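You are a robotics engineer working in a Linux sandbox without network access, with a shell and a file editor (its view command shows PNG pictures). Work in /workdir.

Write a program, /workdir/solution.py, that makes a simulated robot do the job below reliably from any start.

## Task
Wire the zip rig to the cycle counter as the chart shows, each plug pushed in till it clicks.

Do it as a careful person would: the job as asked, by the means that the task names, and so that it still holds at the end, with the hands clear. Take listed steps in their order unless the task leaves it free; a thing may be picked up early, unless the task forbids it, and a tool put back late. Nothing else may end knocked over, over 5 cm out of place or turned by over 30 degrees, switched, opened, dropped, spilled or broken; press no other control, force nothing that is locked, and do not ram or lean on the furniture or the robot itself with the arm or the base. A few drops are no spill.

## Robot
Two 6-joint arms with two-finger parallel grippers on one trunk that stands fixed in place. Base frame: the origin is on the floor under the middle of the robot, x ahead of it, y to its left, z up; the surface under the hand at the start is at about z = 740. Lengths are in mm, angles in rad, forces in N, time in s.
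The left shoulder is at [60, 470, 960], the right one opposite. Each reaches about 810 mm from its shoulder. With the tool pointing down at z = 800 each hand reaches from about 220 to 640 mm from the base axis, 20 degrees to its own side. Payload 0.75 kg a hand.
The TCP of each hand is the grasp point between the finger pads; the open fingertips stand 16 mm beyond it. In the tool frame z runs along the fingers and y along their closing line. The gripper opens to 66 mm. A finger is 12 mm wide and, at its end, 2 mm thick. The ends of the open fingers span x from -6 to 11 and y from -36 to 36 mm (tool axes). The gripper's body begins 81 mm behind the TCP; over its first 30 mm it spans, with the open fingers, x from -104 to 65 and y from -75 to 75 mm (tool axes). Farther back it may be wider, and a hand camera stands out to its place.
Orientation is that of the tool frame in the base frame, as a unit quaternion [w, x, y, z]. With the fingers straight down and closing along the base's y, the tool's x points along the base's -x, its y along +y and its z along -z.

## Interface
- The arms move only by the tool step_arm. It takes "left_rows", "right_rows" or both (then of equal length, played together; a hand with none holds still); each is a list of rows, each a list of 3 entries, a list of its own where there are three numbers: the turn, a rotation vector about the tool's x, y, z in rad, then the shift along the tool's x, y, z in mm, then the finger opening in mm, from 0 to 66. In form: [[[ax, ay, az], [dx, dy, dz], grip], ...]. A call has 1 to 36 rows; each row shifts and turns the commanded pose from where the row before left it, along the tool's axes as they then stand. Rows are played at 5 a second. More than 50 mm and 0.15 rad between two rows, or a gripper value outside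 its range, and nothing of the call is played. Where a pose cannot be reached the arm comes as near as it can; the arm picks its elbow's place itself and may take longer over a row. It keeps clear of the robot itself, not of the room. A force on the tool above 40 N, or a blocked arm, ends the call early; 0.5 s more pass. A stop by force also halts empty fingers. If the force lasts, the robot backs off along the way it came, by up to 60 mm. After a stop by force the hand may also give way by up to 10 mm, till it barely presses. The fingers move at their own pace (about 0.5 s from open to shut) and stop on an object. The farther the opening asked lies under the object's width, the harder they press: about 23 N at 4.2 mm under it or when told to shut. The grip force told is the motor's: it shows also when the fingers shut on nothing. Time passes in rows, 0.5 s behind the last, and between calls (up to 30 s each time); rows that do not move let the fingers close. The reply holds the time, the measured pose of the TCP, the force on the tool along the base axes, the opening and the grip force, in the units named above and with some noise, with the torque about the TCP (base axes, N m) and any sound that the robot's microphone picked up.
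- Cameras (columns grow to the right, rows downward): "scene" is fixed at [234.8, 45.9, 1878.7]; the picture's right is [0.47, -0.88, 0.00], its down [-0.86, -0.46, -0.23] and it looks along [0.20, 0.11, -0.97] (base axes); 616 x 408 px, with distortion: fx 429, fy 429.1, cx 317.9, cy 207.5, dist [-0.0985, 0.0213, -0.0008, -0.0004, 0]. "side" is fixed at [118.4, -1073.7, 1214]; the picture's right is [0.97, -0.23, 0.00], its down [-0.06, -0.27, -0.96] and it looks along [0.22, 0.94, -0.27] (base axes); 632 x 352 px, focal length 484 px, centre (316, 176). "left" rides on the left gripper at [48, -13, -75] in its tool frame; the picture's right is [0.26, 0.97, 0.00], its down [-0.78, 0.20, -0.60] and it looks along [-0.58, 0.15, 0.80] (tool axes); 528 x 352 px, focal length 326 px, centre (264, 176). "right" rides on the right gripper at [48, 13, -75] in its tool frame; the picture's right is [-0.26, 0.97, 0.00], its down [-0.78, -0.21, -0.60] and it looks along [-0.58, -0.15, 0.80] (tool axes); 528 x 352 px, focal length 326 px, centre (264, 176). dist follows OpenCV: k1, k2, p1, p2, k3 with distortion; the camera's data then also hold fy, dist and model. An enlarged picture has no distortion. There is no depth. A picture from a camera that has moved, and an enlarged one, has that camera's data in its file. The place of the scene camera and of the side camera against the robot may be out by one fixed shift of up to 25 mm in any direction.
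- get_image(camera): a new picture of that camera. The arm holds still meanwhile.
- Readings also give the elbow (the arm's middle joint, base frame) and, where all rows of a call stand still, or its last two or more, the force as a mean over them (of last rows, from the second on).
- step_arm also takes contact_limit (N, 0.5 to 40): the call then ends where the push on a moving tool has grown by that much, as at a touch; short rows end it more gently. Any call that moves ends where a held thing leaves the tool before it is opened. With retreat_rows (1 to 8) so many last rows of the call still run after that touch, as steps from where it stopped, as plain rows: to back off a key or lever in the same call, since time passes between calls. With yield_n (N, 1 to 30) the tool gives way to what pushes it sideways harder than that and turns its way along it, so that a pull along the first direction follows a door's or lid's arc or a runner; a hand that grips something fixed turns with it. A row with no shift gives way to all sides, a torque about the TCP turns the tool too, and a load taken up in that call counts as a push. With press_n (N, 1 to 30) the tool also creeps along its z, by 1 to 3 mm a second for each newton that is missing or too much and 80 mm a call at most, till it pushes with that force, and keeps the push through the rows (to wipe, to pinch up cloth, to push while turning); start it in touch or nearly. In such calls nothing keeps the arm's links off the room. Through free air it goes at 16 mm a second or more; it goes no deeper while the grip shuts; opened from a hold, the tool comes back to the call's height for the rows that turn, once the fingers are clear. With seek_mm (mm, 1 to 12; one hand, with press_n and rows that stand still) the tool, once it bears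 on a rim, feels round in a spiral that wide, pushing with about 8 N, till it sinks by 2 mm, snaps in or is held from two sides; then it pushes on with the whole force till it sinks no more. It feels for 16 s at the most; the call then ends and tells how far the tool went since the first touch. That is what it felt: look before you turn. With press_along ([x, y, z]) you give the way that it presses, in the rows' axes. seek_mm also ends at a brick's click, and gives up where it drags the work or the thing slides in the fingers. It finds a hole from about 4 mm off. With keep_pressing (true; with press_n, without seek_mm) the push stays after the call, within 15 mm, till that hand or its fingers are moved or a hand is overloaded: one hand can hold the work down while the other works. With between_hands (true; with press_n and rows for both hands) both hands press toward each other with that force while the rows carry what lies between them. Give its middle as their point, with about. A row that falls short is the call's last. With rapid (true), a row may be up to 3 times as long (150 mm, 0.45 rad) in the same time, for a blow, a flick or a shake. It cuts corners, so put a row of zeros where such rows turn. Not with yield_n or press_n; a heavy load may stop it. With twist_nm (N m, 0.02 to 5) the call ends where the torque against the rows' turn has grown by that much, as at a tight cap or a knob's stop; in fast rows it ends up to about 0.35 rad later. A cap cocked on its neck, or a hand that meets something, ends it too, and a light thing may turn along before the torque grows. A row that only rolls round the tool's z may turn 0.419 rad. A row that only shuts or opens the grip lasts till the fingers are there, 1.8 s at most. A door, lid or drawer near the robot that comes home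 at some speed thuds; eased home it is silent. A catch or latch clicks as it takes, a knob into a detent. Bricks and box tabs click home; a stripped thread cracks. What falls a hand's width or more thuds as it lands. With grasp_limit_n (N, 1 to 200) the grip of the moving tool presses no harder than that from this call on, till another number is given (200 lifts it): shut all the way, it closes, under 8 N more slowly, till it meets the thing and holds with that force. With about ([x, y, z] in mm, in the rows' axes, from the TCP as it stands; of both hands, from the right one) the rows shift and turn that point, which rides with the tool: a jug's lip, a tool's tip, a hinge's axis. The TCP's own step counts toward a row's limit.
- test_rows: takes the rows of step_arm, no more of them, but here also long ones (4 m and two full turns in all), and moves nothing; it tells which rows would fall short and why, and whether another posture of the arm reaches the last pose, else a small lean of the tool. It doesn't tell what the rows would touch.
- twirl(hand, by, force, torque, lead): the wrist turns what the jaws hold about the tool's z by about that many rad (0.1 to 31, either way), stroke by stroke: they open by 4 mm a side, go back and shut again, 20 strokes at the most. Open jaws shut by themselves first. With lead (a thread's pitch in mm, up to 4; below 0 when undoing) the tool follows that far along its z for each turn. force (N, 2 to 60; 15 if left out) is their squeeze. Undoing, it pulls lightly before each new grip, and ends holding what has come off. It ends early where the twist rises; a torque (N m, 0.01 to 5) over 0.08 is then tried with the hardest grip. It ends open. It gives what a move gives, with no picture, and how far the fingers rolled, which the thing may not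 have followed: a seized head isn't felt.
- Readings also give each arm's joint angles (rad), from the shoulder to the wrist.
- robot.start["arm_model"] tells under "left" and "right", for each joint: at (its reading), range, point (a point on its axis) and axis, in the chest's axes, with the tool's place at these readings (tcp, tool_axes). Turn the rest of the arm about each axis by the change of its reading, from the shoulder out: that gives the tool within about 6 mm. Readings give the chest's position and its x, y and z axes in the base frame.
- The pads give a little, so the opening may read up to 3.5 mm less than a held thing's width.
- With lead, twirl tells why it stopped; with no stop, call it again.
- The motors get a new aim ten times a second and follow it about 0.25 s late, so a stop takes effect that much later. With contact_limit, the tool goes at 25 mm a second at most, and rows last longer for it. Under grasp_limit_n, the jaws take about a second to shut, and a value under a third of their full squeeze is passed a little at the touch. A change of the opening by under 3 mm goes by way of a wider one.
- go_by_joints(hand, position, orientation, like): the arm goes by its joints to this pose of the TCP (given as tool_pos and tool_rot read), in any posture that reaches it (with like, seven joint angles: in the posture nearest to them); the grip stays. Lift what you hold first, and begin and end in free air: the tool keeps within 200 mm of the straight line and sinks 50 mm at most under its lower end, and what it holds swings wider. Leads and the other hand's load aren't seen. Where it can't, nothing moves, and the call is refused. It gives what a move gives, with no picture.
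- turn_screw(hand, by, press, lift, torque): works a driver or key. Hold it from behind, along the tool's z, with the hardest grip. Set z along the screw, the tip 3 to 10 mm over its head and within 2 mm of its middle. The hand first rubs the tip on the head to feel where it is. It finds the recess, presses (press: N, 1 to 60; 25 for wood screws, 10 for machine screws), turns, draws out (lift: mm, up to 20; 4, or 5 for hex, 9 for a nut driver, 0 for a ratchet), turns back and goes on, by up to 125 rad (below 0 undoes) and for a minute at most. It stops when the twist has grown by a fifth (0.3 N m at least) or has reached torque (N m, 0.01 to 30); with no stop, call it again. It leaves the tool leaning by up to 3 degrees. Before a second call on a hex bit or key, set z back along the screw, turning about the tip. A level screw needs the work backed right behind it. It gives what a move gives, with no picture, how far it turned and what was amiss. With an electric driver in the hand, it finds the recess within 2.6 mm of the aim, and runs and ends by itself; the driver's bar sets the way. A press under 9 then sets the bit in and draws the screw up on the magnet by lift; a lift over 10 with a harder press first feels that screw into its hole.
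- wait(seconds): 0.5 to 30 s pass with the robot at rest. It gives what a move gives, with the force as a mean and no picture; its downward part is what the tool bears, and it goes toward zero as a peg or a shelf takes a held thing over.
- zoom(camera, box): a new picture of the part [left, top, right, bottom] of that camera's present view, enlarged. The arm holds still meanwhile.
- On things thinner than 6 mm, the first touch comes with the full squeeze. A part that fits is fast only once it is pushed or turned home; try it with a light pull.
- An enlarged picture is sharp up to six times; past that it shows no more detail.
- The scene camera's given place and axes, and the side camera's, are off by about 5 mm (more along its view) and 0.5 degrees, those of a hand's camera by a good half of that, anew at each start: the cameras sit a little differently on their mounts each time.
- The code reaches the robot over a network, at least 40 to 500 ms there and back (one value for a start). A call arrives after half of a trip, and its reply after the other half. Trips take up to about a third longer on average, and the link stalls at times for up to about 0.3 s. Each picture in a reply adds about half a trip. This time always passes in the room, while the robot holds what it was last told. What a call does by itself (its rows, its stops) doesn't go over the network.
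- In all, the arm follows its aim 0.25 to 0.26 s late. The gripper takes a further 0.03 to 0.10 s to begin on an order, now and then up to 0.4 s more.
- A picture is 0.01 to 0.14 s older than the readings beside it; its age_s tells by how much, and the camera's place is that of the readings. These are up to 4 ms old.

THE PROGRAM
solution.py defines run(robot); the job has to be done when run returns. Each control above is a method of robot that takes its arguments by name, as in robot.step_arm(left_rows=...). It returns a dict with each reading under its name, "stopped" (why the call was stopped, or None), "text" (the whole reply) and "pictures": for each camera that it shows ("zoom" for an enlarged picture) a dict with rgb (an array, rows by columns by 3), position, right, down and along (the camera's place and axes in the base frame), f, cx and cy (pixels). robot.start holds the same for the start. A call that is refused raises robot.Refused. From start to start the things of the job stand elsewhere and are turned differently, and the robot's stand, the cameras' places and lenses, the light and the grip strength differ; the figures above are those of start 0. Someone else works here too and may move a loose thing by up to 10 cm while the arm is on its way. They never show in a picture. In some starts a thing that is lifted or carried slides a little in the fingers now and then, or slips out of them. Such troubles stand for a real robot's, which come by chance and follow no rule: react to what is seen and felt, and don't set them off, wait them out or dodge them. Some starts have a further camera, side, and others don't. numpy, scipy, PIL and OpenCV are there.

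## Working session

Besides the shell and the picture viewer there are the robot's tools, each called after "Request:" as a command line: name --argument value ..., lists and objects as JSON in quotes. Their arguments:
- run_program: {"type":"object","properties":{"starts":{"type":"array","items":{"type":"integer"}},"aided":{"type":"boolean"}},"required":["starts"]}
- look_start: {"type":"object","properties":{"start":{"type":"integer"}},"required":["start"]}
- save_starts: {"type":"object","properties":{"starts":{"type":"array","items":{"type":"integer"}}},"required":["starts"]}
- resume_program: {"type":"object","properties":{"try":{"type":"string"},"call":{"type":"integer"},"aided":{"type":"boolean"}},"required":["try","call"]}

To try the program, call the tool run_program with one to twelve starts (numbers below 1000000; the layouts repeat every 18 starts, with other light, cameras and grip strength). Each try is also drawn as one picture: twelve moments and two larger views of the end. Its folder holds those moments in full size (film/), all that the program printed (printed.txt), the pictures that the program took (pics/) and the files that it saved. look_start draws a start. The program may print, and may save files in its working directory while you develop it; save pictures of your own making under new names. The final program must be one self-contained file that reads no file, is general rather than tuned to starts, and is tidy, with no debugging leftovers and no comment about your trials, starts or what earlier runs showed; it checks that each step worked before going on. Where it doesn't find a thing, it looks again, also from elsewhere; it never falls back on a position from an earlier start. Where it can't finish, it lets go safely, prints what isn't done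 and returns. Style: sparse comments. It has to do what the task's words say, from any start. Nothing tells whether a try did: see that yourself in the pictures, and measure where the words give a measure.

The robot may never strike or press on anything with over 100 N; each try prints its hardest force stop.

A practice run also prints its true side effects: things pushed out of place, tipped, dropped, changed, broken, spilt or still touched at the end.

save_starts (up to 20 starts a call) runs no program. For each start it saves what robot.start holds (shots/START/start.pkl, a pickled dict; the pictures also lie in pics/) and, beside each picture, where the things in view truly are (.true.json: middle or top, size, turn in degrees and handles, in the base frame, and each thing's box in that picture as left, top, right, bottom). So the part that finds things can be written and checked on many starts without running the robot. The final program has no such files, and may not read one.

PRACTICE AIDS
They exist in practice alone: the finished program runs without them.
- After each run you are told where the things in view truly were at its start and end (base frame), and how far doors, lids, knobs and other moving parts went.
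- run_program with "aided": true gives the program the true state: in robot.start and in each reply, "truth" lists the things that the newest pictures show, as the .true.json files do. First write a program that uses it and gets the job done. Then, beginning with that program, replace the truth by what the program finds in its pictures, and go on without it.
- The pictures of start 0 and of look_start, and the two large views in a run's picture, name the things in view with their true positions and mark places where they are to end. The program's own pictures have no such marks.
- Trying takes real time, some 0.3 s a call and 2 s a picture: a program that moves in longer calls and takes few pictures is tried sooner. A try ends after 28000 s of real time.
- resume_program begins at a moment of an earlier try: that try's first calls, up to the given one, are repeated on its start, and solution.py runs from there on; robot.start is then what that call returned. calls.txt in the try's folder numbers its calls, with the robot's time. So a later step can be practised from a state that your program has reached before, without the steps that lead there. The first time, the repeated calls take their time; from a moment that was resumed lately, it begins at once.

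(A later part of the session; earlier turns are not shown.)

View /workdir/w/right.png

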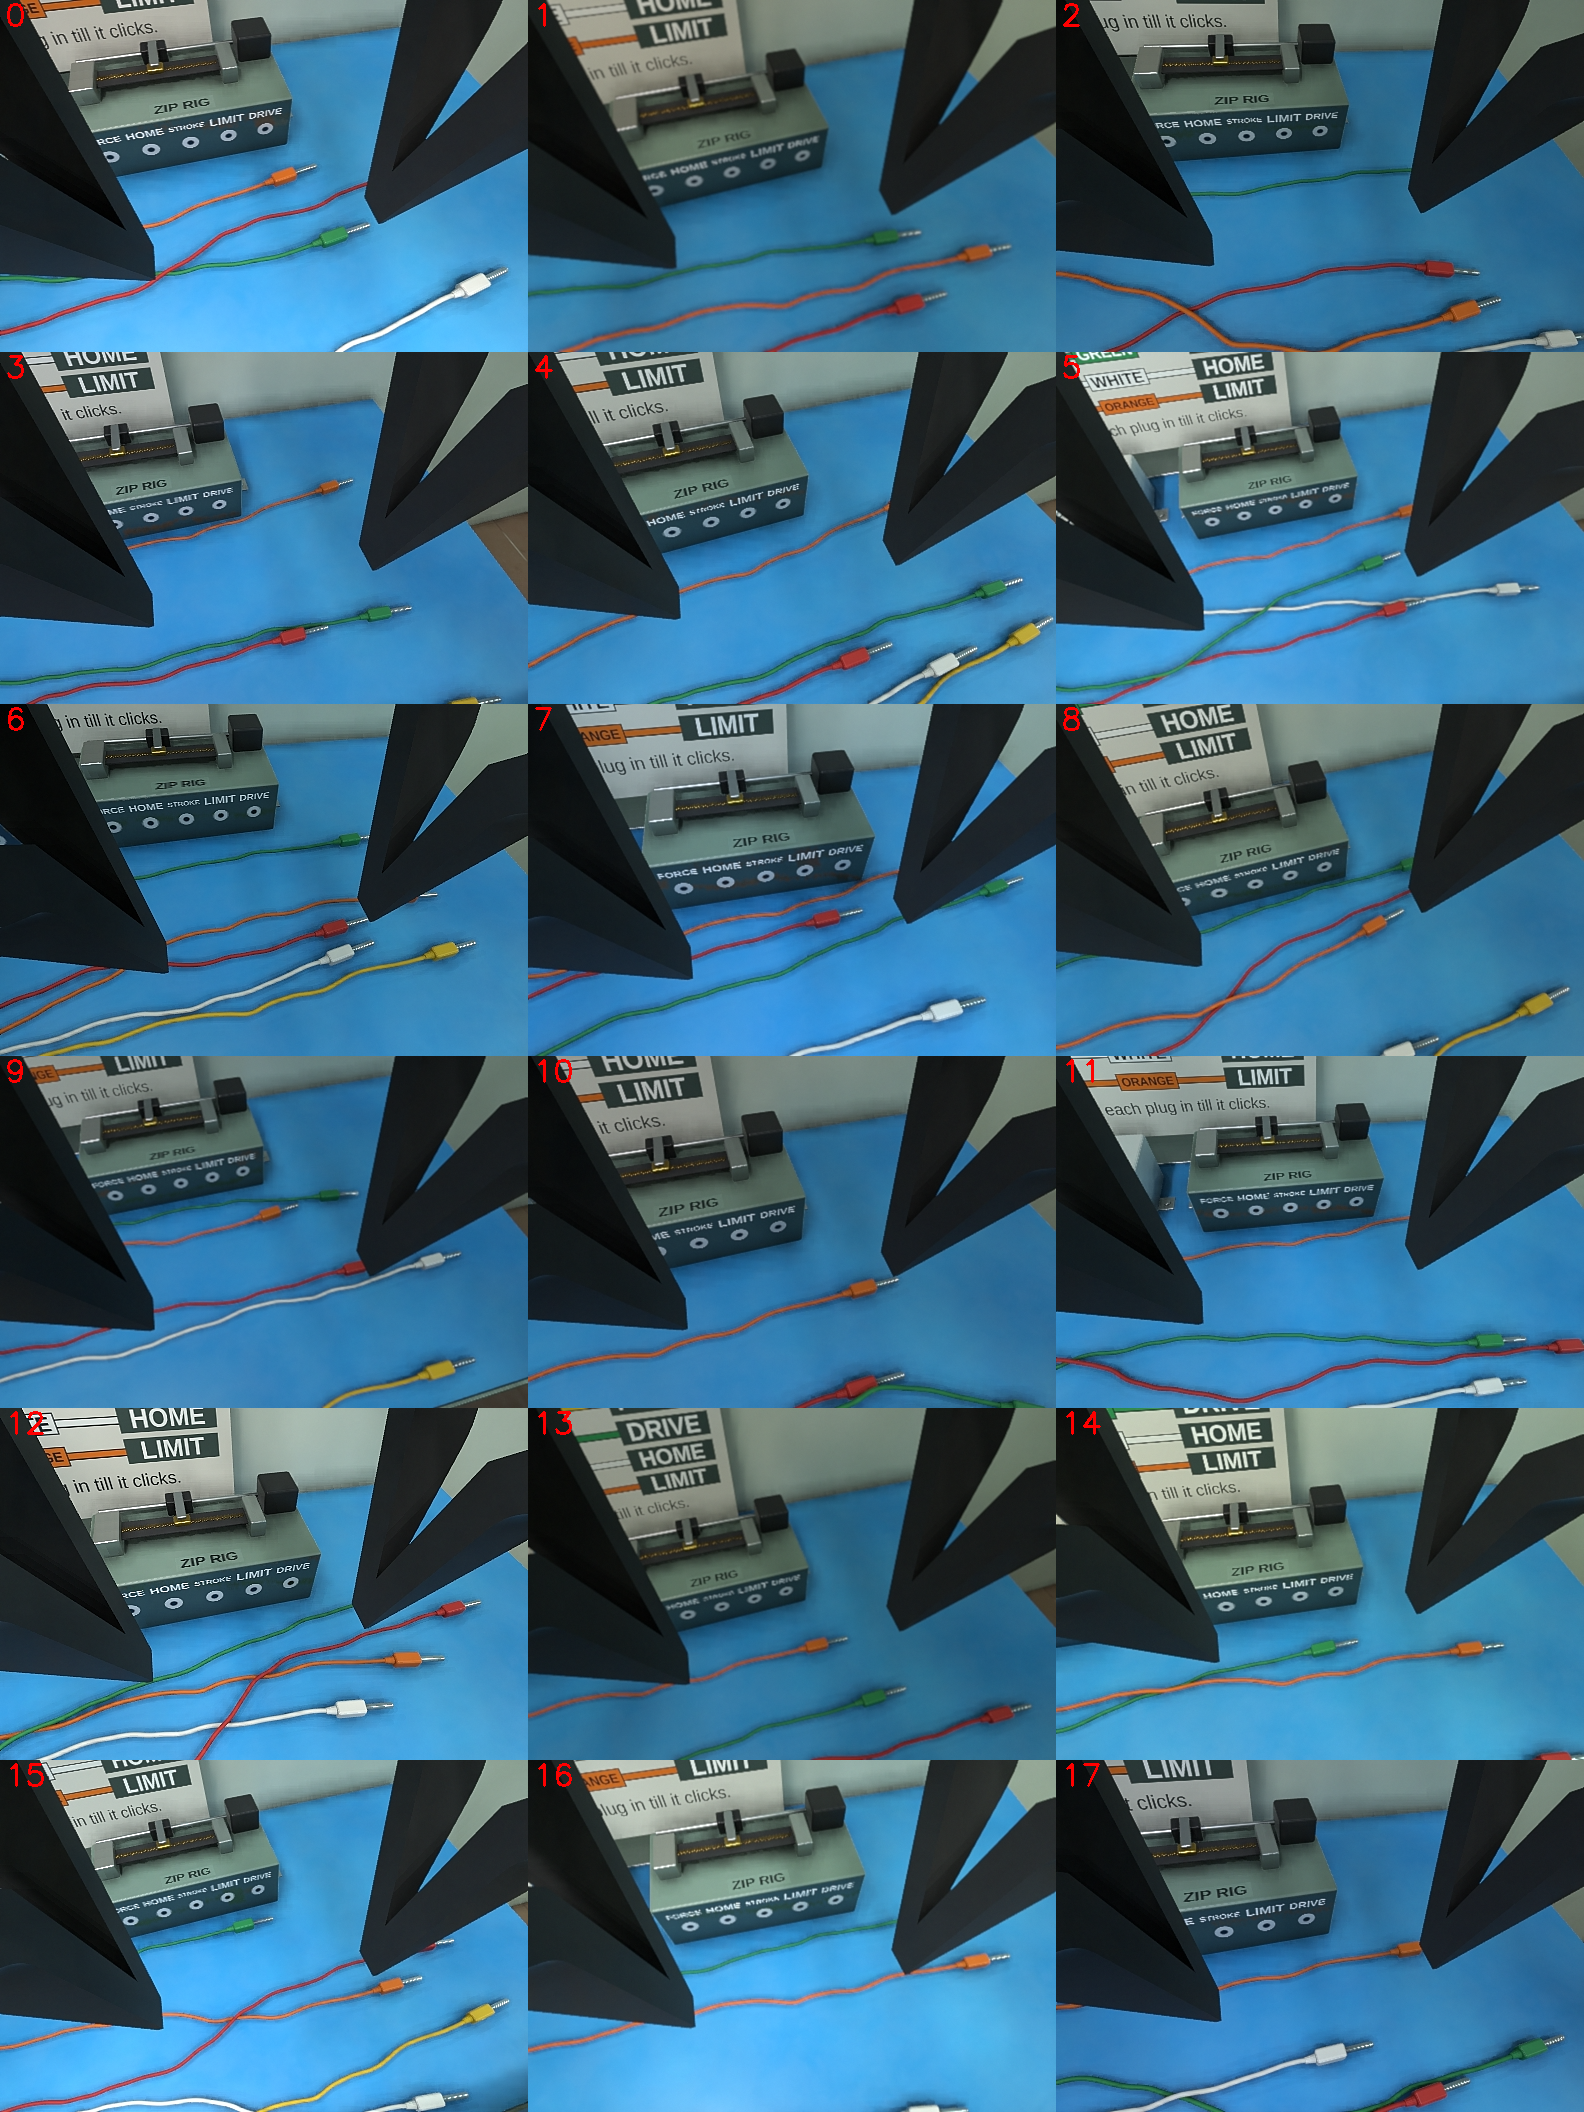

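View /workdir/w/side.png

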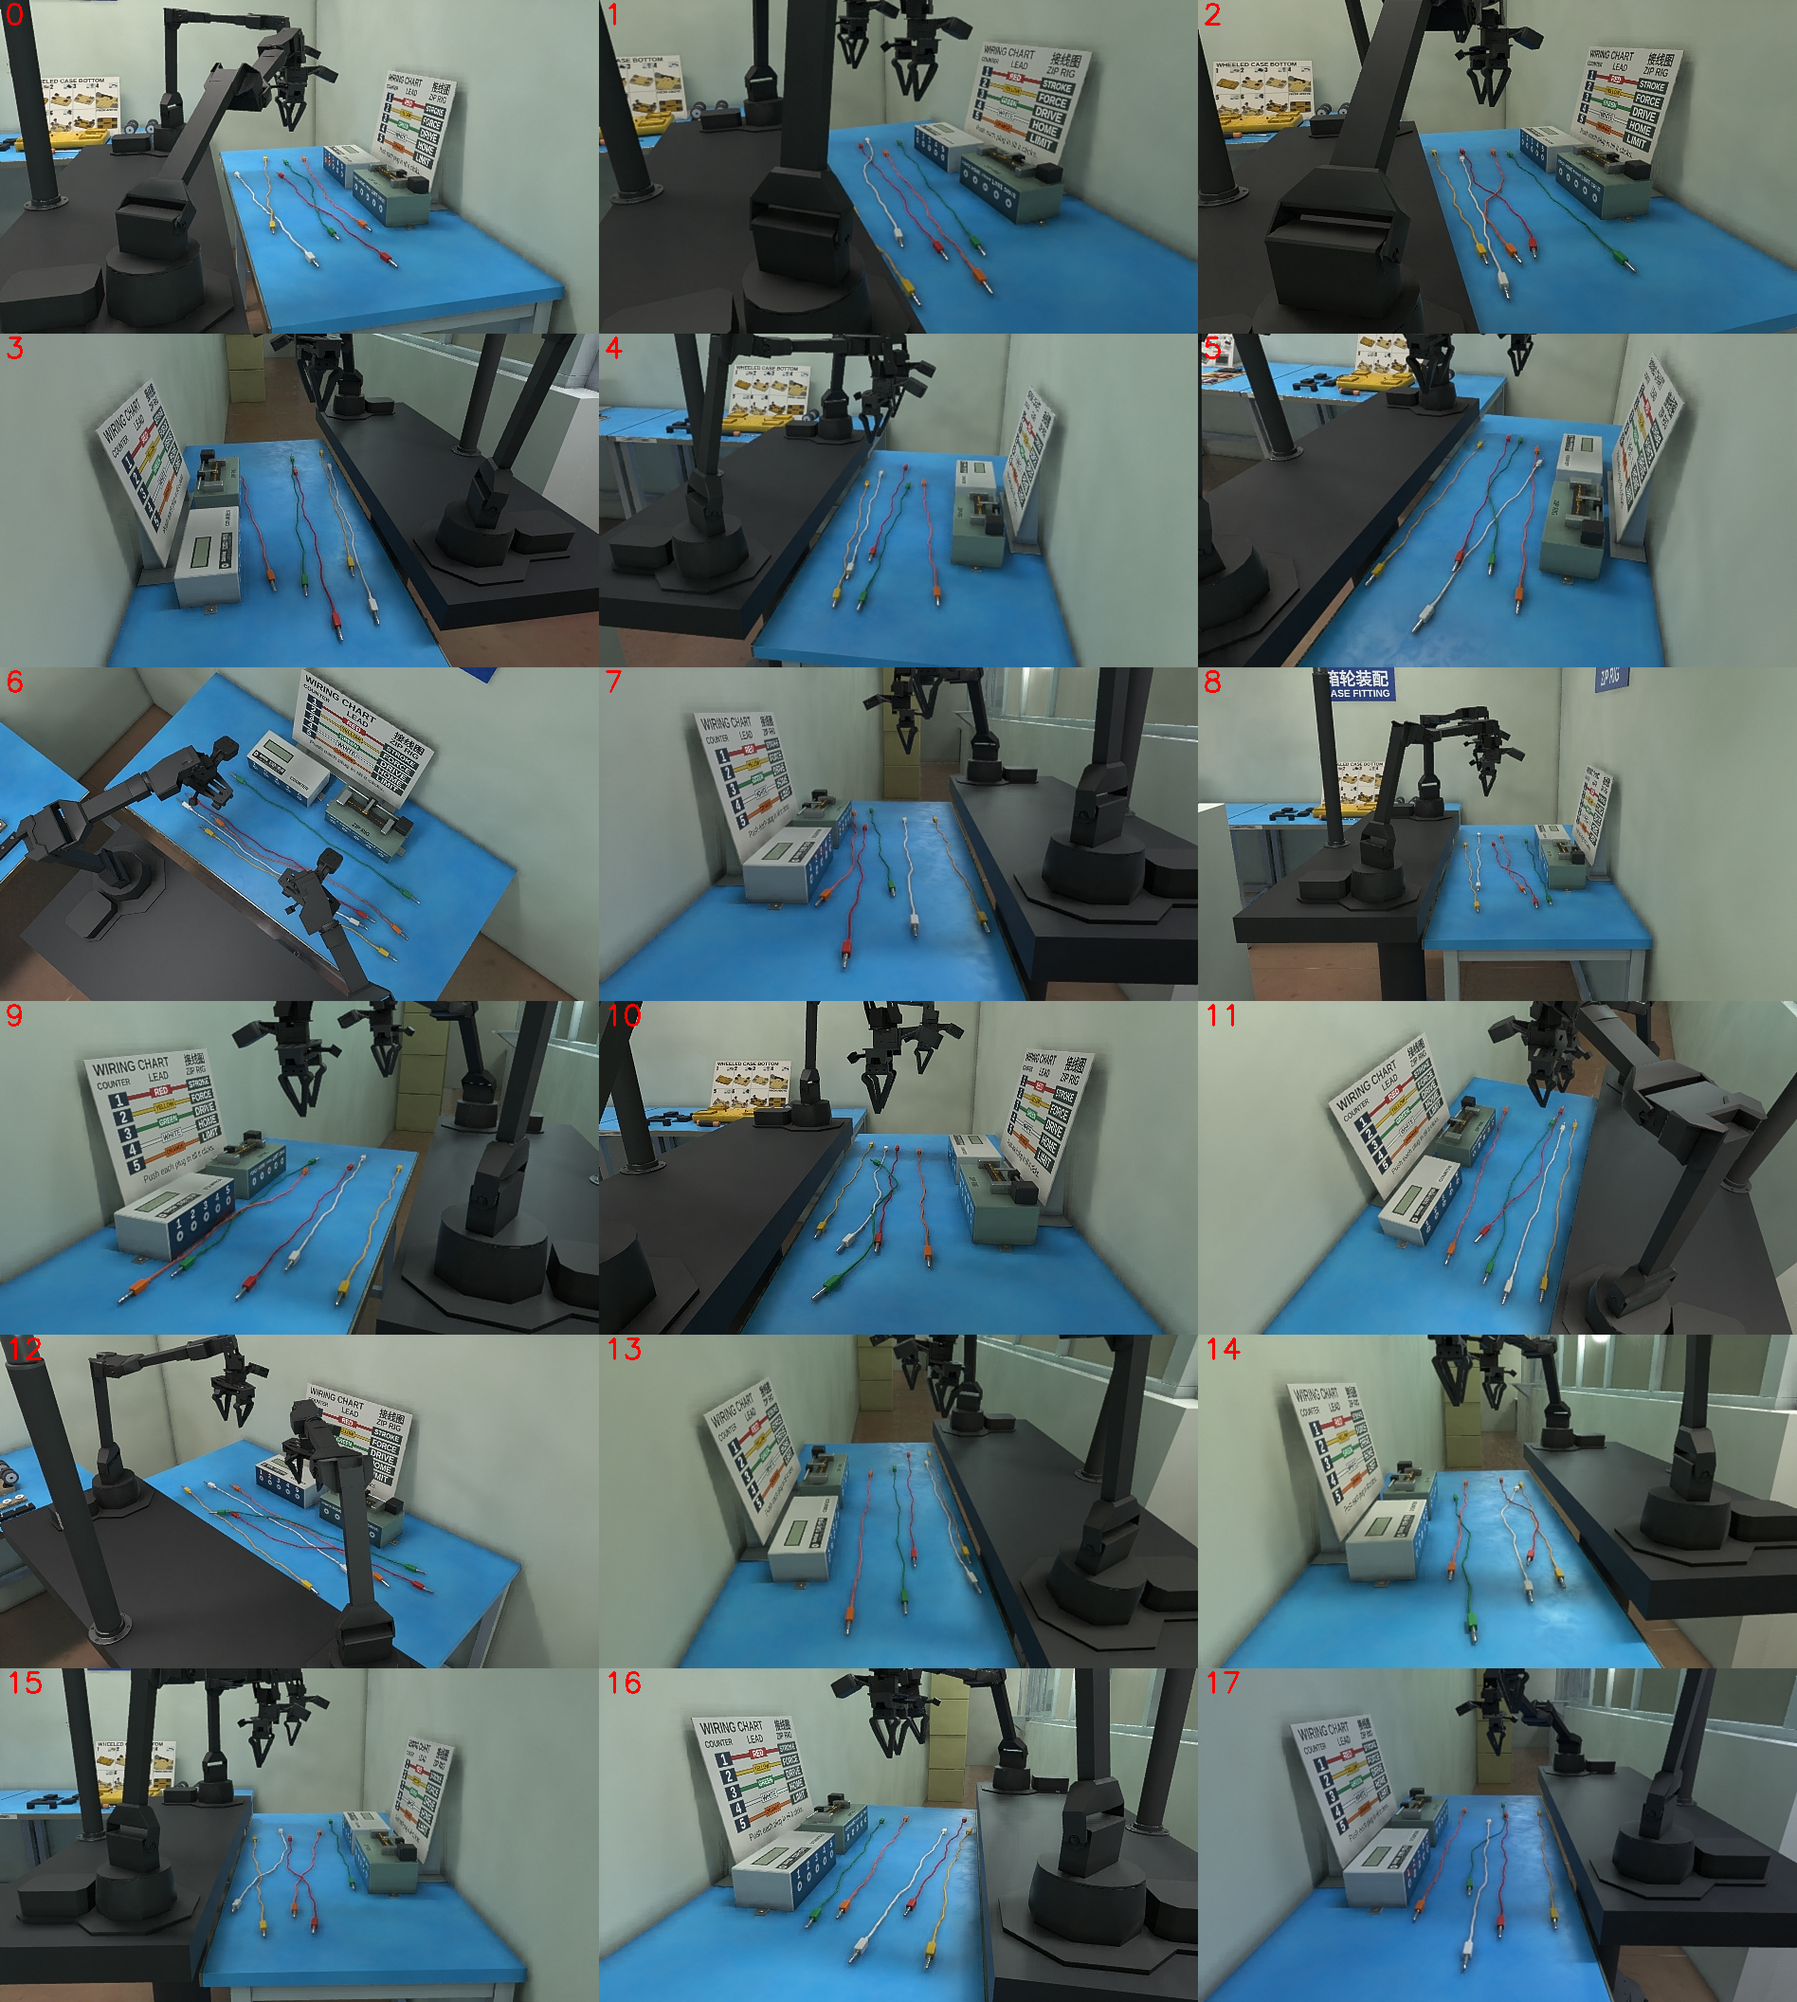

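```bash
cd /workdir; cat > solution.py <<'EOF'
import numpy as np, pickle, cv2
def proj(p, X):
    d=np.array(X)-p['position']
    z=d@p['along']
    return p['cx']+p['f']*(d@p['right'])/z, p['cy']+p['f']*(d@p['down'])/z
def run(robot):
    out={}
    print([k for k in robot.start])
    r=robot.step_arm(left_rows=[[[0,0,0],[20,20,0],14]]*5,right_rows=[[[0,0,0],[5,-40,0],0]]*5)
    print(r['text']); print(list(r), list(r['pictures']))
    out['a']=r
    for cam in ('scene','side'):
        p=robot.start['pictures'][cam]
        for name,X in (('rig',(620,20,780)),('cnt',(610,310,780))):
            u,v=proj(p,X)
            w=p['f']*150/np.linalg.norm(np.array(X)-p['position'])
            z=robot.zoom(camera=cam,box=[u-w,v-w*.67,u+w,v+w*.67])
            print(z['text']); print({k:(v.shape if k=='rgb' else v) for k,v in z['pictures']['zoom'].items()})
            out[cam+name]=z
    g=robot.get_image(camera='left'); print(g['text']); out['l']=g
    g=robot.get_image(camera='right'); out['r']=g
    t=robot.test_rows(right_rows=[[[0,0,0],[-300,0,200],20]]); print(t['text'],list(t))
    t=robot.test_rows(right_rows=[[[0,0,0],[150,0,240],20]]); print(t['text'],list(t))
    print(robot.wait(seconds=1)['text'])
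    pickle.dump(out,open('probe0.pkl','wb'))
EOF
```

```text
(no output)
```

Request:
run_program --starts '[0]' --aided true

```text
start 0: the program ran to its end; ended at 7 s after 10 calls; force stops 0; side effects: none; picture: runs/002_start0/film.png
truly, at the start (base frame, mm): red lead middle [449.0, 62.0, 744.0]; red plug middle [402.0, 390.0, 747.0], turned 9.0 degrees; red plug middle [505.0, -265.0, 747.0], turned -171.0 degrees; yellow lead middle [342.0, 285.0, 743.0]; yellow plug middle [388.0, 615.0, 747.0], turned -8.0 degrees; yellow plug middle [298.0, -45.0, 747.0], turned 173.0 degrees; green lead middle [455.0, 216.0, 743.0]; green plug middle [451.0, 545.0, 747.0], turned 3.0 degrees; green plug middle [432.0, -114.0, 747.0], turned -174.0 degrees; white lead middle [303.0, 101.0, 743.0]; white plug middle [258.0, 430.0, 747.0], turned 8.0 degrees; white plug middle [349.0, -229.0, 747.0], turned -172.0 degrees; orange lead middle [508.0, 246.0, 743.0]; orange plug middle [529.0, 578.0, 747.0], turned -4.0 degrees; orange plug middle [522.0, -85.0, 747.0], turned -171.0 degrees
truly, at the end (base frame, mm): red lead middle [449.0, 62.0, 744.0]; red plug middle [402.0, 390.0, 747.0], turned 9.0 degrees; red plug middle [505.0, -265.0, 747.0], turned -171.0 degrees; yellow lead middle [342.0, 285.0, 743.0]; yellow plug middle [388.0, 615.0, 747.0], turned -8.0 degrees; yellow plug middle [298.0, -45.0, 747.0], turned 173.0 degrees; green lead middle [455.0, 216.0, 743.0]; green plug middle [451.0, 545.0, 747.0], turned 3.0 degrees; green plug middle [432.0, -114.0, 747.0], turned -174.0 degrees; white lead middle [303.0, 101.0, 743.0]; white plug middle [258.0, 430.0, 747.0], turned 8.0 degrees; white plug middle [349.0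, -229.0, 747.0], turned -172.0 degrees; orange lead middle [508.0, 246.0, 743.0]; orange plug middle [529.0, 578.0, 747.0], turned -4.0 degrees; orange plug middle [522.0, -85.0, 747.0], turned -171.0 degrees
s own
{'position': array([ 234.8,   45.9, 1878.7]), 'right': array([ 0.4692, -0.8831,  0.    ]), 'down': array([-0.8597, -0.4568, -0.2284]), 'along': array([ 0.2017,  0.1072, -0.9736]), 'f': 2351.3, 'cx': -115.0, 'cy': 347.2, 'age_s': 0.091, 'rgb': (411, 616, 3)}
5.61 times; it has an f, cx and cy of its own
{'position': array([ 234.8,   45.9, 1878.7]), 'right': array([ 0.4692, -0.8831,  0.    ]), 'down': array([-0.8597, -0.4568, -0.2284]), 'along': array([ 0.2017,  0.1072, -0.9736]), 'f': 2406.0, 'cx': 426.3, 'cy': 602.1, 'age_s': 0.092, 'rgb': (411, 616, 3)}
4.63 times; it has an f, cx and cy of its own
{'position': array([  118.4, -1073.7,  1214. ]), 'right': array([ 0.9728, -0.2318,  0.    ]), 'down': array([-0.0634, -0.2659, -0.9619]), 'along': array([ 0.223 ,  0.9357, -0.2733]), 'f': 2239.6, 'cx': -102.7, 'cy': 6.5, 'age_s': 0.054, 'rgb': (352, 632, 3)}
5.54 times; it has an f, cx and cy of its own
{'position': array([  118.4, -1073.7,  1214. ]), 'right': array([ 0.9728, -0.2318,  0.    ]), 'down': array([-0.0634, -0.2659, -0.9619]), 'along': array([ 0.223 ,  0.9357, -0.2733]), 'f': 2680.5, 'cx': 38.8, 'cy': 143.6, 'age_s': 0.056, 'rgb': (352, 632, 3)}
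taken
right hand would fall short: row 1 (row 1: joint 2 at its end (1 is at the shoulder); short by 37.0 mm and 0.0 rad; no clear posture reaches the last pose from here; it does with the tool turned by [0.367, -0.367, 0.0] rad about the base axes) ['stopped', 'text', 'right hand would fall short', 'truth', 'pictures']
right hand would fall short: row 1 (row 1: the arm would meet the robot's body; short by 37.0 mm and 0.0 rad; no clear posture reaches the last pose from here) ['stopped', 'text', 'right hand would fall short', 'truth', 'pictures']
time_s: 6.8
left_tool_pos: [297.4, 400.4, 1037.7]
left_tool_rot: [-0.006, 0.001, 1.0, 0.002]
left_ft_force: [5.4, -3.3, 1.6]
left_mean force: [5.58, -3.09, 2.19]
left_torque: [-0.08, -0.06, 0.08]
left_width: 13.7
left_grasp_force: 0.1
left_joint angles: [0.284, -0.356, 0.0, 2.009, 0.002, 1.503, 0.281]
left_elbow: [13.5, 484.4, 1262.6]
right_tool_pos: [330.0, -199.4, 999.8]
right_tool_rot: [-0.011, -0.004, 1.0, -0.007]
right_ft_force: [5.9, 6.8, 1.5]
right_mean force: [6.15, 7.24, 1.4]
right_torque: [-0.11, 0.02, -0.19]
right_width: 0.0
right_grasp_force: 18.2
right_joint angles: [0.784, 0.11, 0.0, 1.635, 0.007, 1.422, 0.773]
right_elbow: [124.7, -406.7, 1252.5]
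chest position: [-0.1, 0.1, 959.8]
chest axes: [[1.0, 0.0, 0.0], [0.0, 1.0, 0.0], [0.0, 0.0, 1.0]]
```

```bash
cd /workdir; ls -R runs | head -50; head -c 3000 runs/002_start0/printed.txt; cat runs/002_start0/calls.txt
```

```text
runs:
002_start0

runs/002_start0:
calls.txt
film
film.png
pics
printed.txt
probe0.pkl
solution.py

runs/002_start0/film:
00_0s.png
01_0s.png
02_0s.png
03_5s.png
04_5s.png
05_5s.png
06_5s.png
07_5s.png
08_5s.png
09_7s.png
10_7s.png
11_7s.png

runs/002_start0/pics:
000_left.json
000_left.png
000_right.json
000_right.png
000_scene.json
000_scene.png
000_side.json
000_side.png
002_zoom.json
002_zoom.png
003_zoom.json
003_zoom.png
004_zoom.json
004_zoom.png
005_zoom.json
005_zoom.png
006_left.json
006_left.png
007_right.json
007_right.png
['stopped', 'text', 'time_s', 'left_tool_pos', 'left_tool_rot', 'left_ft_force', 'left_torque', 'left_width', 'left_grasp_force', 'left_joint angles', 'left_elbow', 'right_tool_pos', 'right_tool_rot', 'right_ft_force', 'right_torque', 'right_width', 'right_grasp_force', 'right_joint angles', 'right_elbow', 'chest position', 'chest axes', 'truth', 'pictures', 'arm_model']
time_s: 1.9
left_tool_pos: [298.6, 399.9, 1038.7]
left_tool_rot: [-0.005, 0.001, 1.0, 0.001]
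left_ft_force: [5.9, -3.1, 2.7]
left_torque: [-0.05, -0.1, 0.08]
left_width: 13.7
left_grasp_force: 0.1
left_joint angles: [0.284, -0.354, 0.0, 2.004, 0.002, 1.503, 0.283]
left_elbow: [15.4, 484.4, 1261.7]
right_tool_pos: [330.9, -198.2, 1000.0]
right_tool_rot: [-0.011, -0.003, 1.0, -0.006]
right_ft_force: [5.9, 8.1, 2.0]
right_torque: [-0.09, 0.02, -0.16]
right_width: 0.0
right_grasp_force: 17.5
right_joint angles: [0.784, 0.113, 0.0, 1.63, 0.007, 1.422, 0.775]
right_elbow: [130.4, -402.9, 1251.0]
left joints allow a turn about the tool's z of: [3.316, -2.793]
right joints allow a turn about the tool's z of: [2.269, -3.84]
chest position: [-0.1, 0.1, 959.8]
chest axes: [[1.0, 0.0, 0.0], [0.0, 1.0, 0.0], [0.0, 0.0, 1.0]]
['stopped', 'text', 'time_s', 'left_tool_pos', 'left_tool_rot', 'left_ft_force', 'left_torque', 'left_width', 'left_grasp_force', 'left_joint angles', 'left_elbow', 'right_tool_pos', 'right_tool_rot', 'right_ft_force', 'right_torque', 'right_width', 'right_grasp_force', 'right_joint angles', 'right_elbow', "left joints allow a turn about the tool's z of", "right joints allow a turn about the tool's z of", 'chest position', 'chest axes', 'truth', 'pictures'] []
5.48 times; it has an f, cx and cy of its own
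{'position': array([ 234.8,   45.9, 1878.7]), 'right': array([ 0.4692, -0.8831,  0.    ]), 'down': array([-0.8597, -0.4568, -0.2284]), 'along': array([ 0.2017,  0.1072, -0.9736]), 'f': 2351.3, 'cx': -115.0, 'cy': 347.2, 'age_s': 0.091, 'rgb': (411, 616, 3)}
5.61 times; it has an f, cx and cy of its own
{'position': array([ 234.8,   45.9, 1878.7]), 'right': array([ 0.4692, -0.8831,  0.    ]), 'down': array([-0.8597, -0.4568, -0.2284]), 'along': array([ 0.2017,  0.1072, -0.9736]), 'f': 2406.0, 'cx': 426.3, 'cy': 602.1, 'age_s': 0.092, 'rgb': (411, 616, 3)}
4.63 times; it has an f, cx and cy of its own
{'position': array([  118.4, -1073.7,  1214. ]), 'right': array([ 0.9728, -0.2318,  0.    ]), 'down': array([-0.0634, -0.2659, -0.9619]), 'along': array([ 0.223 ,  0.9357, -0.2733]), 'f': 2239.6, 'cx': -102.7, 'cy': 6.5, 'age_s': 0.054, 'rgb': (352, 632, 3)}
5.54 times; it has an f, cx and cy of its own
{'position': array([  118.4, -1073.7,  1214. ]), 'right': array([ 0.9728, -0.2318,  0.    ]), 'down': array([-0.0634, -0.2659, -0.9619]), 'along': array([ 0.223 ,  0.9357, -0.2733]), 'f': 2680.5, 'cx': 38.8, 'cy': 143.6, 'age_s': 0.056, 'rgb': (352, 632, 3)}
taken
right hand would fall short: row 1 (row 1: joint 2 at its end (1 is at the shoulder); short by 37.0 mm and 0.0 rad1 1.9 s step_arm
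2 2.2 s zoom
3 2.6 s zoom
4 3.0 s zoom
5 3.5 s zoom
6 3.9 s get_image
7 4.3 s get_image
8 4.7 s test_rows
9 5.0 s test_rows
10 6.8 s wait
```

```bash
cd /workdir; cat > w/mont.py <<'EOF'
import sys,cv2,numpy as np
def mont(files,out,cols=2,flip=False,scale=1):
    ims=[]
    for f in files:
        im=cv2.imread(f) if isinstance(f,str) else f
        if flip: im=im[::-1,::-1].copy()
        if scale!=1: im=cv2.resize(im,None,fx=scale,fy=scale,interpolation=cv2.INTER_AREA if scale<1 else cv2.INTER_CUBIC)
        if isinstance(f,str): cv2.putText(im,f.split('/')[-1][:-4],(3,14),0,.5,(0,255,255),1)
        ims.append(im)
    H=max(i.shape[0] for i in ims);W=max(i.shape[1] for i in ims)
    rows=-(-len(ims)//cols)
    M=np.zeros((rows*H,cols*W,3),np.uint8)
    for k,i in enumerate(ims): M[k//cols*H:k//cols*H+i.shape[0],k%cols*W:k%cols*W+i.shape[1]]=i
    cv2.imwrite(out,M)
if __name__=='__main__':
    mont(sys.argv[5:],sys.argv[1],int(sys.argv[2]),bool(int(sys.argv[3])),float(sys.argv[4]))
EOF
python3 w/mont.py w/m.png 2 0 1 runs/002_start0/pics/00[2-7]*.png
```

```text
(no output)
```

View /workdir/w/m.png

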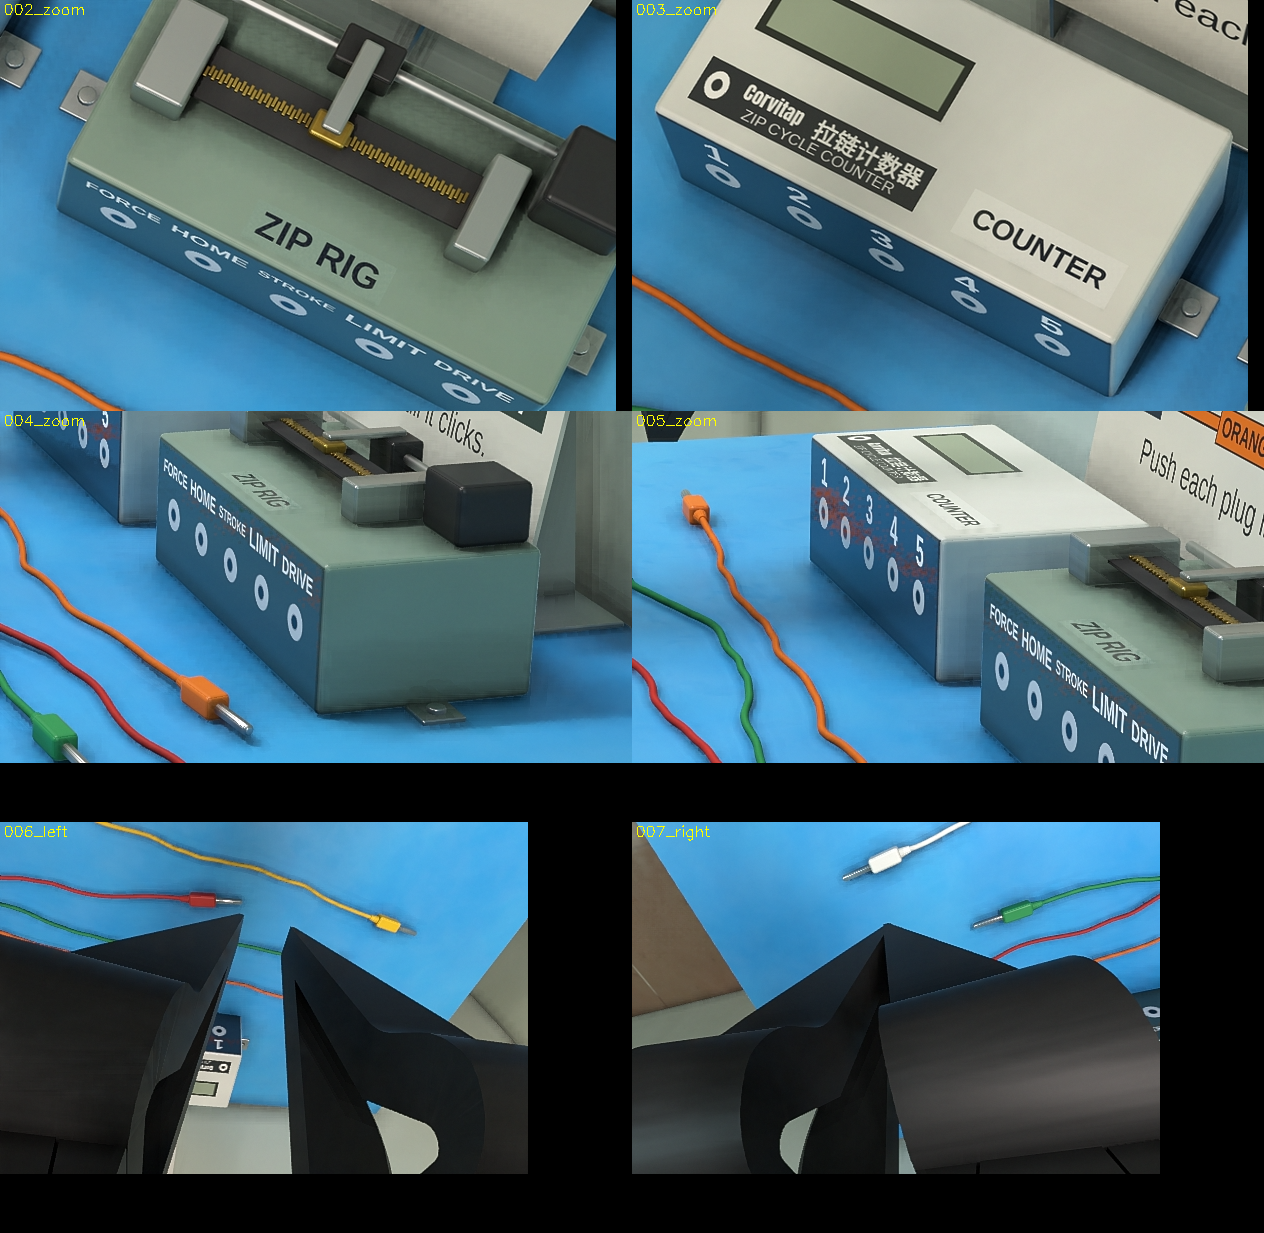

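```bash
cd /workdir; cat > w/tri.py <<'EOF'
import pickle,numpy as np
np.set_printoptions(precision=1,suppress=True,linewidth=150)
o=pickle.load(open('runs/002_start0/probe0.pkl','rb'))
def ray(p,u,v):
    d=p['along']+p['right']*(u-p['cx'])/p['f']+p['down']*(v-p['cy'])/p['f']
    return p['position'],d/np.linalg.norm(d)
def tri(rs):
    A=np.zeros((3,3));b=np.zeros(3)
    for c,d in rs:
        M=np.eye(3)-np.outer(d,d);A+=M;b+=M@c
    X=np.linalg.solve(A,b)
    return X,[np.linalg.norm(np.cross(X-c,d)) for c,d in rs]
def plane(p,u,v,z):
    c,d=ray(p,u,v);return c+d*(z-c[2])/d[2]
Z=lambda k:o[k]['pictures']['zoom']
for a,b in zip([(118,217),(202,261),(288,305),(374,349),(461,393),(68,160),(58,210)],[(174,104),(201,128),(230,153),(261,181),(295,210),(160,24),(157,148)]):
    print(tri([ray(Z('scenerig'),*a),ray(Z('siderig'),*b)]))
for a,b in zip([(90,176),(172,217),(254,259),(336,301),(420,345),(24,110),(480,344),(479,396)],[(191,102),(213,121),(236,142),(261,163),(286,187),(180,25),(309,130),(306,270)]):
    print(tri([ray(Z('scenecnt'),*a),ray(Z('sidecnt'),*b)]))
print('plug',plane(Z('siderig'),250,322,747),plane(Z('siderig'),222,300,747),plane(Z('siderig'),187,274,747),plane(Z('siderig'),320,300,740))
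EOF
python3 w/tri.py
```

```text
(array([564.7,  96.6, 802.3]), [np.float64(1.3812620384330836), np.float64(1.3812620384331902)])
(array([564.1,  51.7, 802.6]), [np.float64(1.1928449981375553), np.float64(1.1928449981374)])
(array([563.6,   6.3, 803.4]), [np.float64(1.1841632934493922), np.float64(1.1841632934494277)])
(array([563.3, -38.6, 803.4]), [np.float64(1.2252895745438737), np.float64(1.2252895745439008)])
(array([563.3, -83.5, 803.8]), [np.float64(1.1221304149161708), np.float64(1.1221304149161544)])
(array([566. , 127.4, 842.2]), [np.float64(1.4938456122816102), np.float64(1.4938456122814496)])
(array([565.8, 126.1, 764.9]), [np.float64(1.138970294565438), np.float64(1.1389702945654918)])
(array([565.9, 405.7, 801.8]), [np.float64(1.6872641240527724), np.float64(1.6872641240525097)])
(array([565.9, 360.6, 802.1]), [np.float64(1.7632512508231615), np.float64(1.7632512508232536)])
(array([565.7, 315.8, 801.8]), [np.float64(1.733277067032136), np.float64(1.7332770670320632)])
(array([565.7, 271.2, 802.1]), [np.float64(1.4036016600346057), np.float64(1.4036016600345385)])
(array([565. , 225.8, 801.7]), [np.float64(1.4700697887995187), np.float64(1.4700697887997067)])
(array([567.4, 435.8, 841.9]), [np.float64(1.8676187662183665), np.float64(1.8676187662183297)])
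(array([566.1, 195.4, 841.4]), [np.float64(1.322302755664789), np.float64(1.3223027556648987)])
(array([566.6, 194.4, 765.3]), [np.float64(1.536995055466726), np.float64(1.536995055466487)])
plug [537.9 -89.3 747. ] [534.4 -59.6 747. ] [528.9 -22.3 747. ] [591.1 -56.4 740. ]
```

```bash
cd /workdir; mkdir -p dev; cat > dev/base0.py <<'EOF'
import numpy as np, pickle, cv2, time
from scipy.spatial.transform import Rotation as Rot
np.set_printoptions(precision=1,suppress=True,linewidth=150)
def quat(q): return Rot.from_quat([q[1],q[2],q[3],q[0]]).as_matrix()
def rv(v): return Rot.from_rotvec(v).as_matrix()
def logr(R): return Rot.from_matrix(R).as_rotvec()
DOWN=np.diag([-1.,1,-1])
def orient(yaw,tilt=0,roll=0):
    d=np.radians
    return rv([0,0,d(yaw)])@rv([d(roll),0,0])@rv([0,-d(tilt),0])@DOWN
class Arm:
    def __init__(s,robot,name):
        s.robot=robot;s.name=name;s.read(robot.start);s.cp=s.p.copy();s.cR=s.R.copy();s.grip=66
    def read(s,r):
        n=s.name
        s.r=r;s.p=np.array(r[n+'_tool_pos']);s.R=quat(r[n+'_tool_rot']);s.w=r[n+'_width'];s.F=np.array(r[n+'_ft_force']);s.q=np.array(r[n+'_joint angles'])
    def rows(s,p,R,step=30,turn=.12,grip=None,n=None):
        g=s.grip if grip is None else grip
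        w=logr(s.cR.T@R);d=np.array(p)-s.cp
        n=n or max(1,int(np.ceil(max(np.linalg.norm(d)/step,np.linalg.norm(w)/turn))))
        return [[(w/n).tolist(),((s.cR@rv(w*k/n)).T@d/n).tolist(),g] for k in range(n)]
    def move(s,p,R=None,grip=None,step=30,hold=0,n=None,**kw):
        R=s.cR if R is None else R
        if grip is not None: s.grip=grip
        rows=s.rows(p,R,step,n=n)+[[[0,0,0],[0,0,0],s.grip]]*hold
        for i in range(0,len(rows),36):
            r=s.robot.step_arm(**{s.name+'_rows':rows[i:i+36]},**kw);s.read(r)
            if r['stopped']:
                print('STOP',r['stopped']);s.cp=s.p.copy();s.cR=s.R.copy();return r
        s.cp=np.array(p,float);s.cR=R
        return r
    def test(s,p,R):
        t=s.robot.test_rows(**{s.name+'_rows':s.rows(p,R,n=1)})
        return t['text']
    def pic(s):
        r=s.robot.get_image(camera=s.name)
        return r
    def err(s): return np.r_[s.p-s.cp,np.degrees(logr(s.R@s.cR.T))]
EOF
cat > dev/e1.py <<'EOF'
def run(robot):
    L=Arm(robot,'left');R=Arm(robot,'right')
    out=[]
    def shot(a,tag):
        r=a.pic();out.append(dict(tag=tag,hand=a.name,pic=r['pictures'][a.name],q=a.q,p=a.p,R=a.R,truth=r.get('truth'),keys=list(r)))
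        print(tag,a.name,a.p,'err',a.err(),'F',a.F)
    R.move([330,-250,1000])
    for k in range(6):
        L.move(L.cp+[1,0,0]);print(L.err(),L.F)
    for k in range(6):
        L.move(L.cp+[-1,0,0]);print(L.err(),L.F)
    for k in range(4):
        L.move(L.cp+[0,0,0],hold=3);print(L.err(),L.F)
    for (p,o) in [((400,300,900),(0,30,0)),((480,300,820),(0,30,0)),((500,380,790),(0,30,0)),((500,300,790),(0,30,0)),((500,220,790),(0,30,0)),((500,80,790),(0,30,-10)),((500,0,790),(0,30,-25)),((500,80,790),(0,30,-10)),((500,220,790),(0,30,0)),((500,300,790),(0,30,0)),((400,300,900),(0,30,0)),((400,450,900),(90,30,0)),((350,450,950),(90,0,0)),((400,450,800),(90,30,0)),((400,300,900),(0,30,0))]:
        L.move(p,orient(*o),hold=2);shot(L,(p,o))
    for x in (150,170,190,210,230):
        for y in (250,450):
            print(x,y,[ (lean,L.test((x,y,755),orient(90,30,lean))[:150]) for lean in (0,15,30)])
    L.move((300,450,1000),orient(0))
    for (p,o) in [((400,-80,900),(0,30,10)),((480,-80,820),(0,30,10)),((500,-90,790),(0,30,10)),((500,0,790),(0,30,25)),((500,-90,790),(0,30,10)),((400,-80,900),(0,30,10)),((400,-180,900),(-90,30,0)),((400,-200,950),(-90,0,0)),((400,-200,800),(-90,30,0)),((400,-80,900),(0,30,10))]:
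        R.move(p,orient(*o),hold=2);shot(R,(p,o))
    pickle.dump(out,open('e1.pkl','wb'))
EOF
cat dev/base0.py dev/e1.py > solution.py
```

```text
(no output)
```

Request:
run_program --starts '[0]' --aided true

```text
start 0: the program ran to its end; ended at 101 s after 98 calls; force stops 0; side effects: none; picture: runs/003_start0/film.png
truly, at the start (base frame, mm): red lead middle [449.0, 62.0, 744.0]; red plug middle [402.0, 390.0, 747.0], turned 9.0 degrees; red plug middle [505.0, -265.0, 747.0], turned -171.0 degrees; yellow lead middle [342.0, 285.0, 743.0]; yellow plug middle [388.0, 615.0, 747.0], turned -8.0 degrees; yellow plug middle [298.0, -45.0, 747.0], turned 173.0 degrees; green lead middle [455.0, 216.0, 743.0]; green plug middle [451.0, 545.0, 747.0], turned 3.0 degrees; green plug middle [432.0, -114.0, 747.0], turned -174.0 degrees; white lead middle [303.0, 101.0, 743.0]; white plug middle [258.0, 430.0, 747.0], turned 8.0 degrees; white plug middle [349.0, -229.0, 747.0], turned -172.0 degrees; orange lead middle [508.0, 246.0, 743.0]; orange plug middle [529.0, 578.0, 747.0], turned -4.0 degrees; orange plug middle [522.0, -85.0, 747.0], turned -171.0 degrees
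truly, at the end (base frame, mm): red lead middle [449.0, 62.0, 744.0]; red plug middle [402.0, 390.0, 747.0], turned 9.0 degrees; red plug middle [505.0, -265.0, 747.0], turned -171.0 degrees; yellow lead middle [342.0, 285.0, 743.0]; yellow plug middle [388.0, 615.0, 747.0], turned -8.0 degrees; yellow plug middle [298.0, -45.0, 747.0], turned 173.0 degrees; green lead middle [455.0, 216.0, 743.0]; green plug middle [451.0, 545.0, 747.0], turned 3.0 degrees; green plug middle [432.0, -114.0, 747.0], turned -174.0 degrees; white lead middle [303.0, 101.0, 743.0]; white plug middle [258.0, 430.0, 747.0], turned 8.0 degrees; white plug middle [349.0, -229.0, 747.0], turned -172.0 degrees; orange lead middle [508.0, 246.0, 743.0]; orange plug middle [529.0, 578.0, 747.0], turned -4.0 degrees; orange plug middle [522.0, -85.0, 747.0], turned -171.0 degrees
, (30, "left hand would fall short: row 1 (row 1: the arm would meet the robot's body; short by 4.0 mm and 0.017 rad; no clear posture reaches the last pose f")]
210 450 [(0, "left hand would fall short: row 1 (row 1: the arm would meet the robot's body; short by 53.0 mm and 0.297 rad; no clear posture reaches the last pose "), (15, "left hand would fall short: row 1 (row 1: the arm would meet the robot's body; short by 31.0 mm and 0.175 rad; no clear posture reaches the last pose "), (30, "left hand would fall short: row 1 (row 1: the arm would meet the robot's body; short by 4.0 mm and 0.017 rad; no clear posture reaches the last pose f")]
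230 250 [(0, "left hand would fall short: row 1 (row 1: the arm would meet the robot's body; short by 35.0 mm and 0.244 rad; no clear posture reaches the last pose "), (15, "left hand would fall short: row 1 (row 1: the arm would meet the robot's body; short by 3.0 mm and 0.017 rad; no clear posture reaches the last pose f"), (30, 'every row is in reach')]
230 450 [(0, "left hand would fall short: row 1 (row 1: the arm would meet the robot's body; short by 43.0 mm and 0.244 rad; no clear posture reaches the last pose "), (15, "left hand would fall short: row 1 (row 1: the arm would meet the robot's body; short by 5.0 mm and 0.035 rad; no clear posture reaches the last pose f"), (30, 'every row is in reach')]
((400, -80, 900), (0, 30, 10)) right [397.3 -85.6 902.2] err [-2.7 -5.6  2.2 -0.1  0.3 -0.1] F [-5.1 -8.5  1.4]
((480, -80, 820), (0, 30, 10)) right [477.3 -82.9 823.4] err [-2.7 -2.9  3.4  0.3  0.5 -0.2] F [-8.5 -8.9  2.1]
((500, -90, 790), (0, 30, 10)) right [496.1 -90.4 793.4] err [-3.9 -0.4  3.4  0.3  0.7 -0.3] F [-8.2 -8.   3.4]
((500, 0, 790), (0, 30, 25)) right [498.4  -4.4 792.6] err [-1.6 -4.4  2.6 -0.5 -0.  -0. ] F [-6.6 -9.3  2.9]
((500, -90, 790), (0, 30, 10)) right [494.3 -87.6 781.5] err [-5.7  2.4 -8.5  0.2  0.8 -0. ] F [ 8.6  9.  -6.9]
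((400, -80, 900), (0, 30, 10)) right [399.5 -80.2 895.7] err [-0.5 -0.2 -4.3 -0.3  0.1  0. ] F [ 6.3  9.9 -3.5]
((400, -180, 900), (-90, 30, 0)) right [ 396.8 -180.3  902.7] err [-3.2 -0.3  2.7  0.6  0.2  0.6] F [ -9.1 -10.6  -0.4]
((400, -200, 950), (-90, 0, 0)) right [ 398.4 -198.9  947.1] err [-1.6  1.1 -2.9 -0.   0.3 -0.1] F [9.  8.3 0.2]
((400, -200, 800), (-90, 30, 0)) right [ 398.1 -200.3  802.9] err [-1.9 -0.3  2.9  0.7  0.3 -0. ] F [-7.6 -8.2  2.5]
((400, -80, 900), (0, 30, 10)) right [397.8 -78.8 894.7] err [-2.2  1.2 -5.3 -0.2  0.1 -0.1] F [ 4.8  8.6 -2.8]
```

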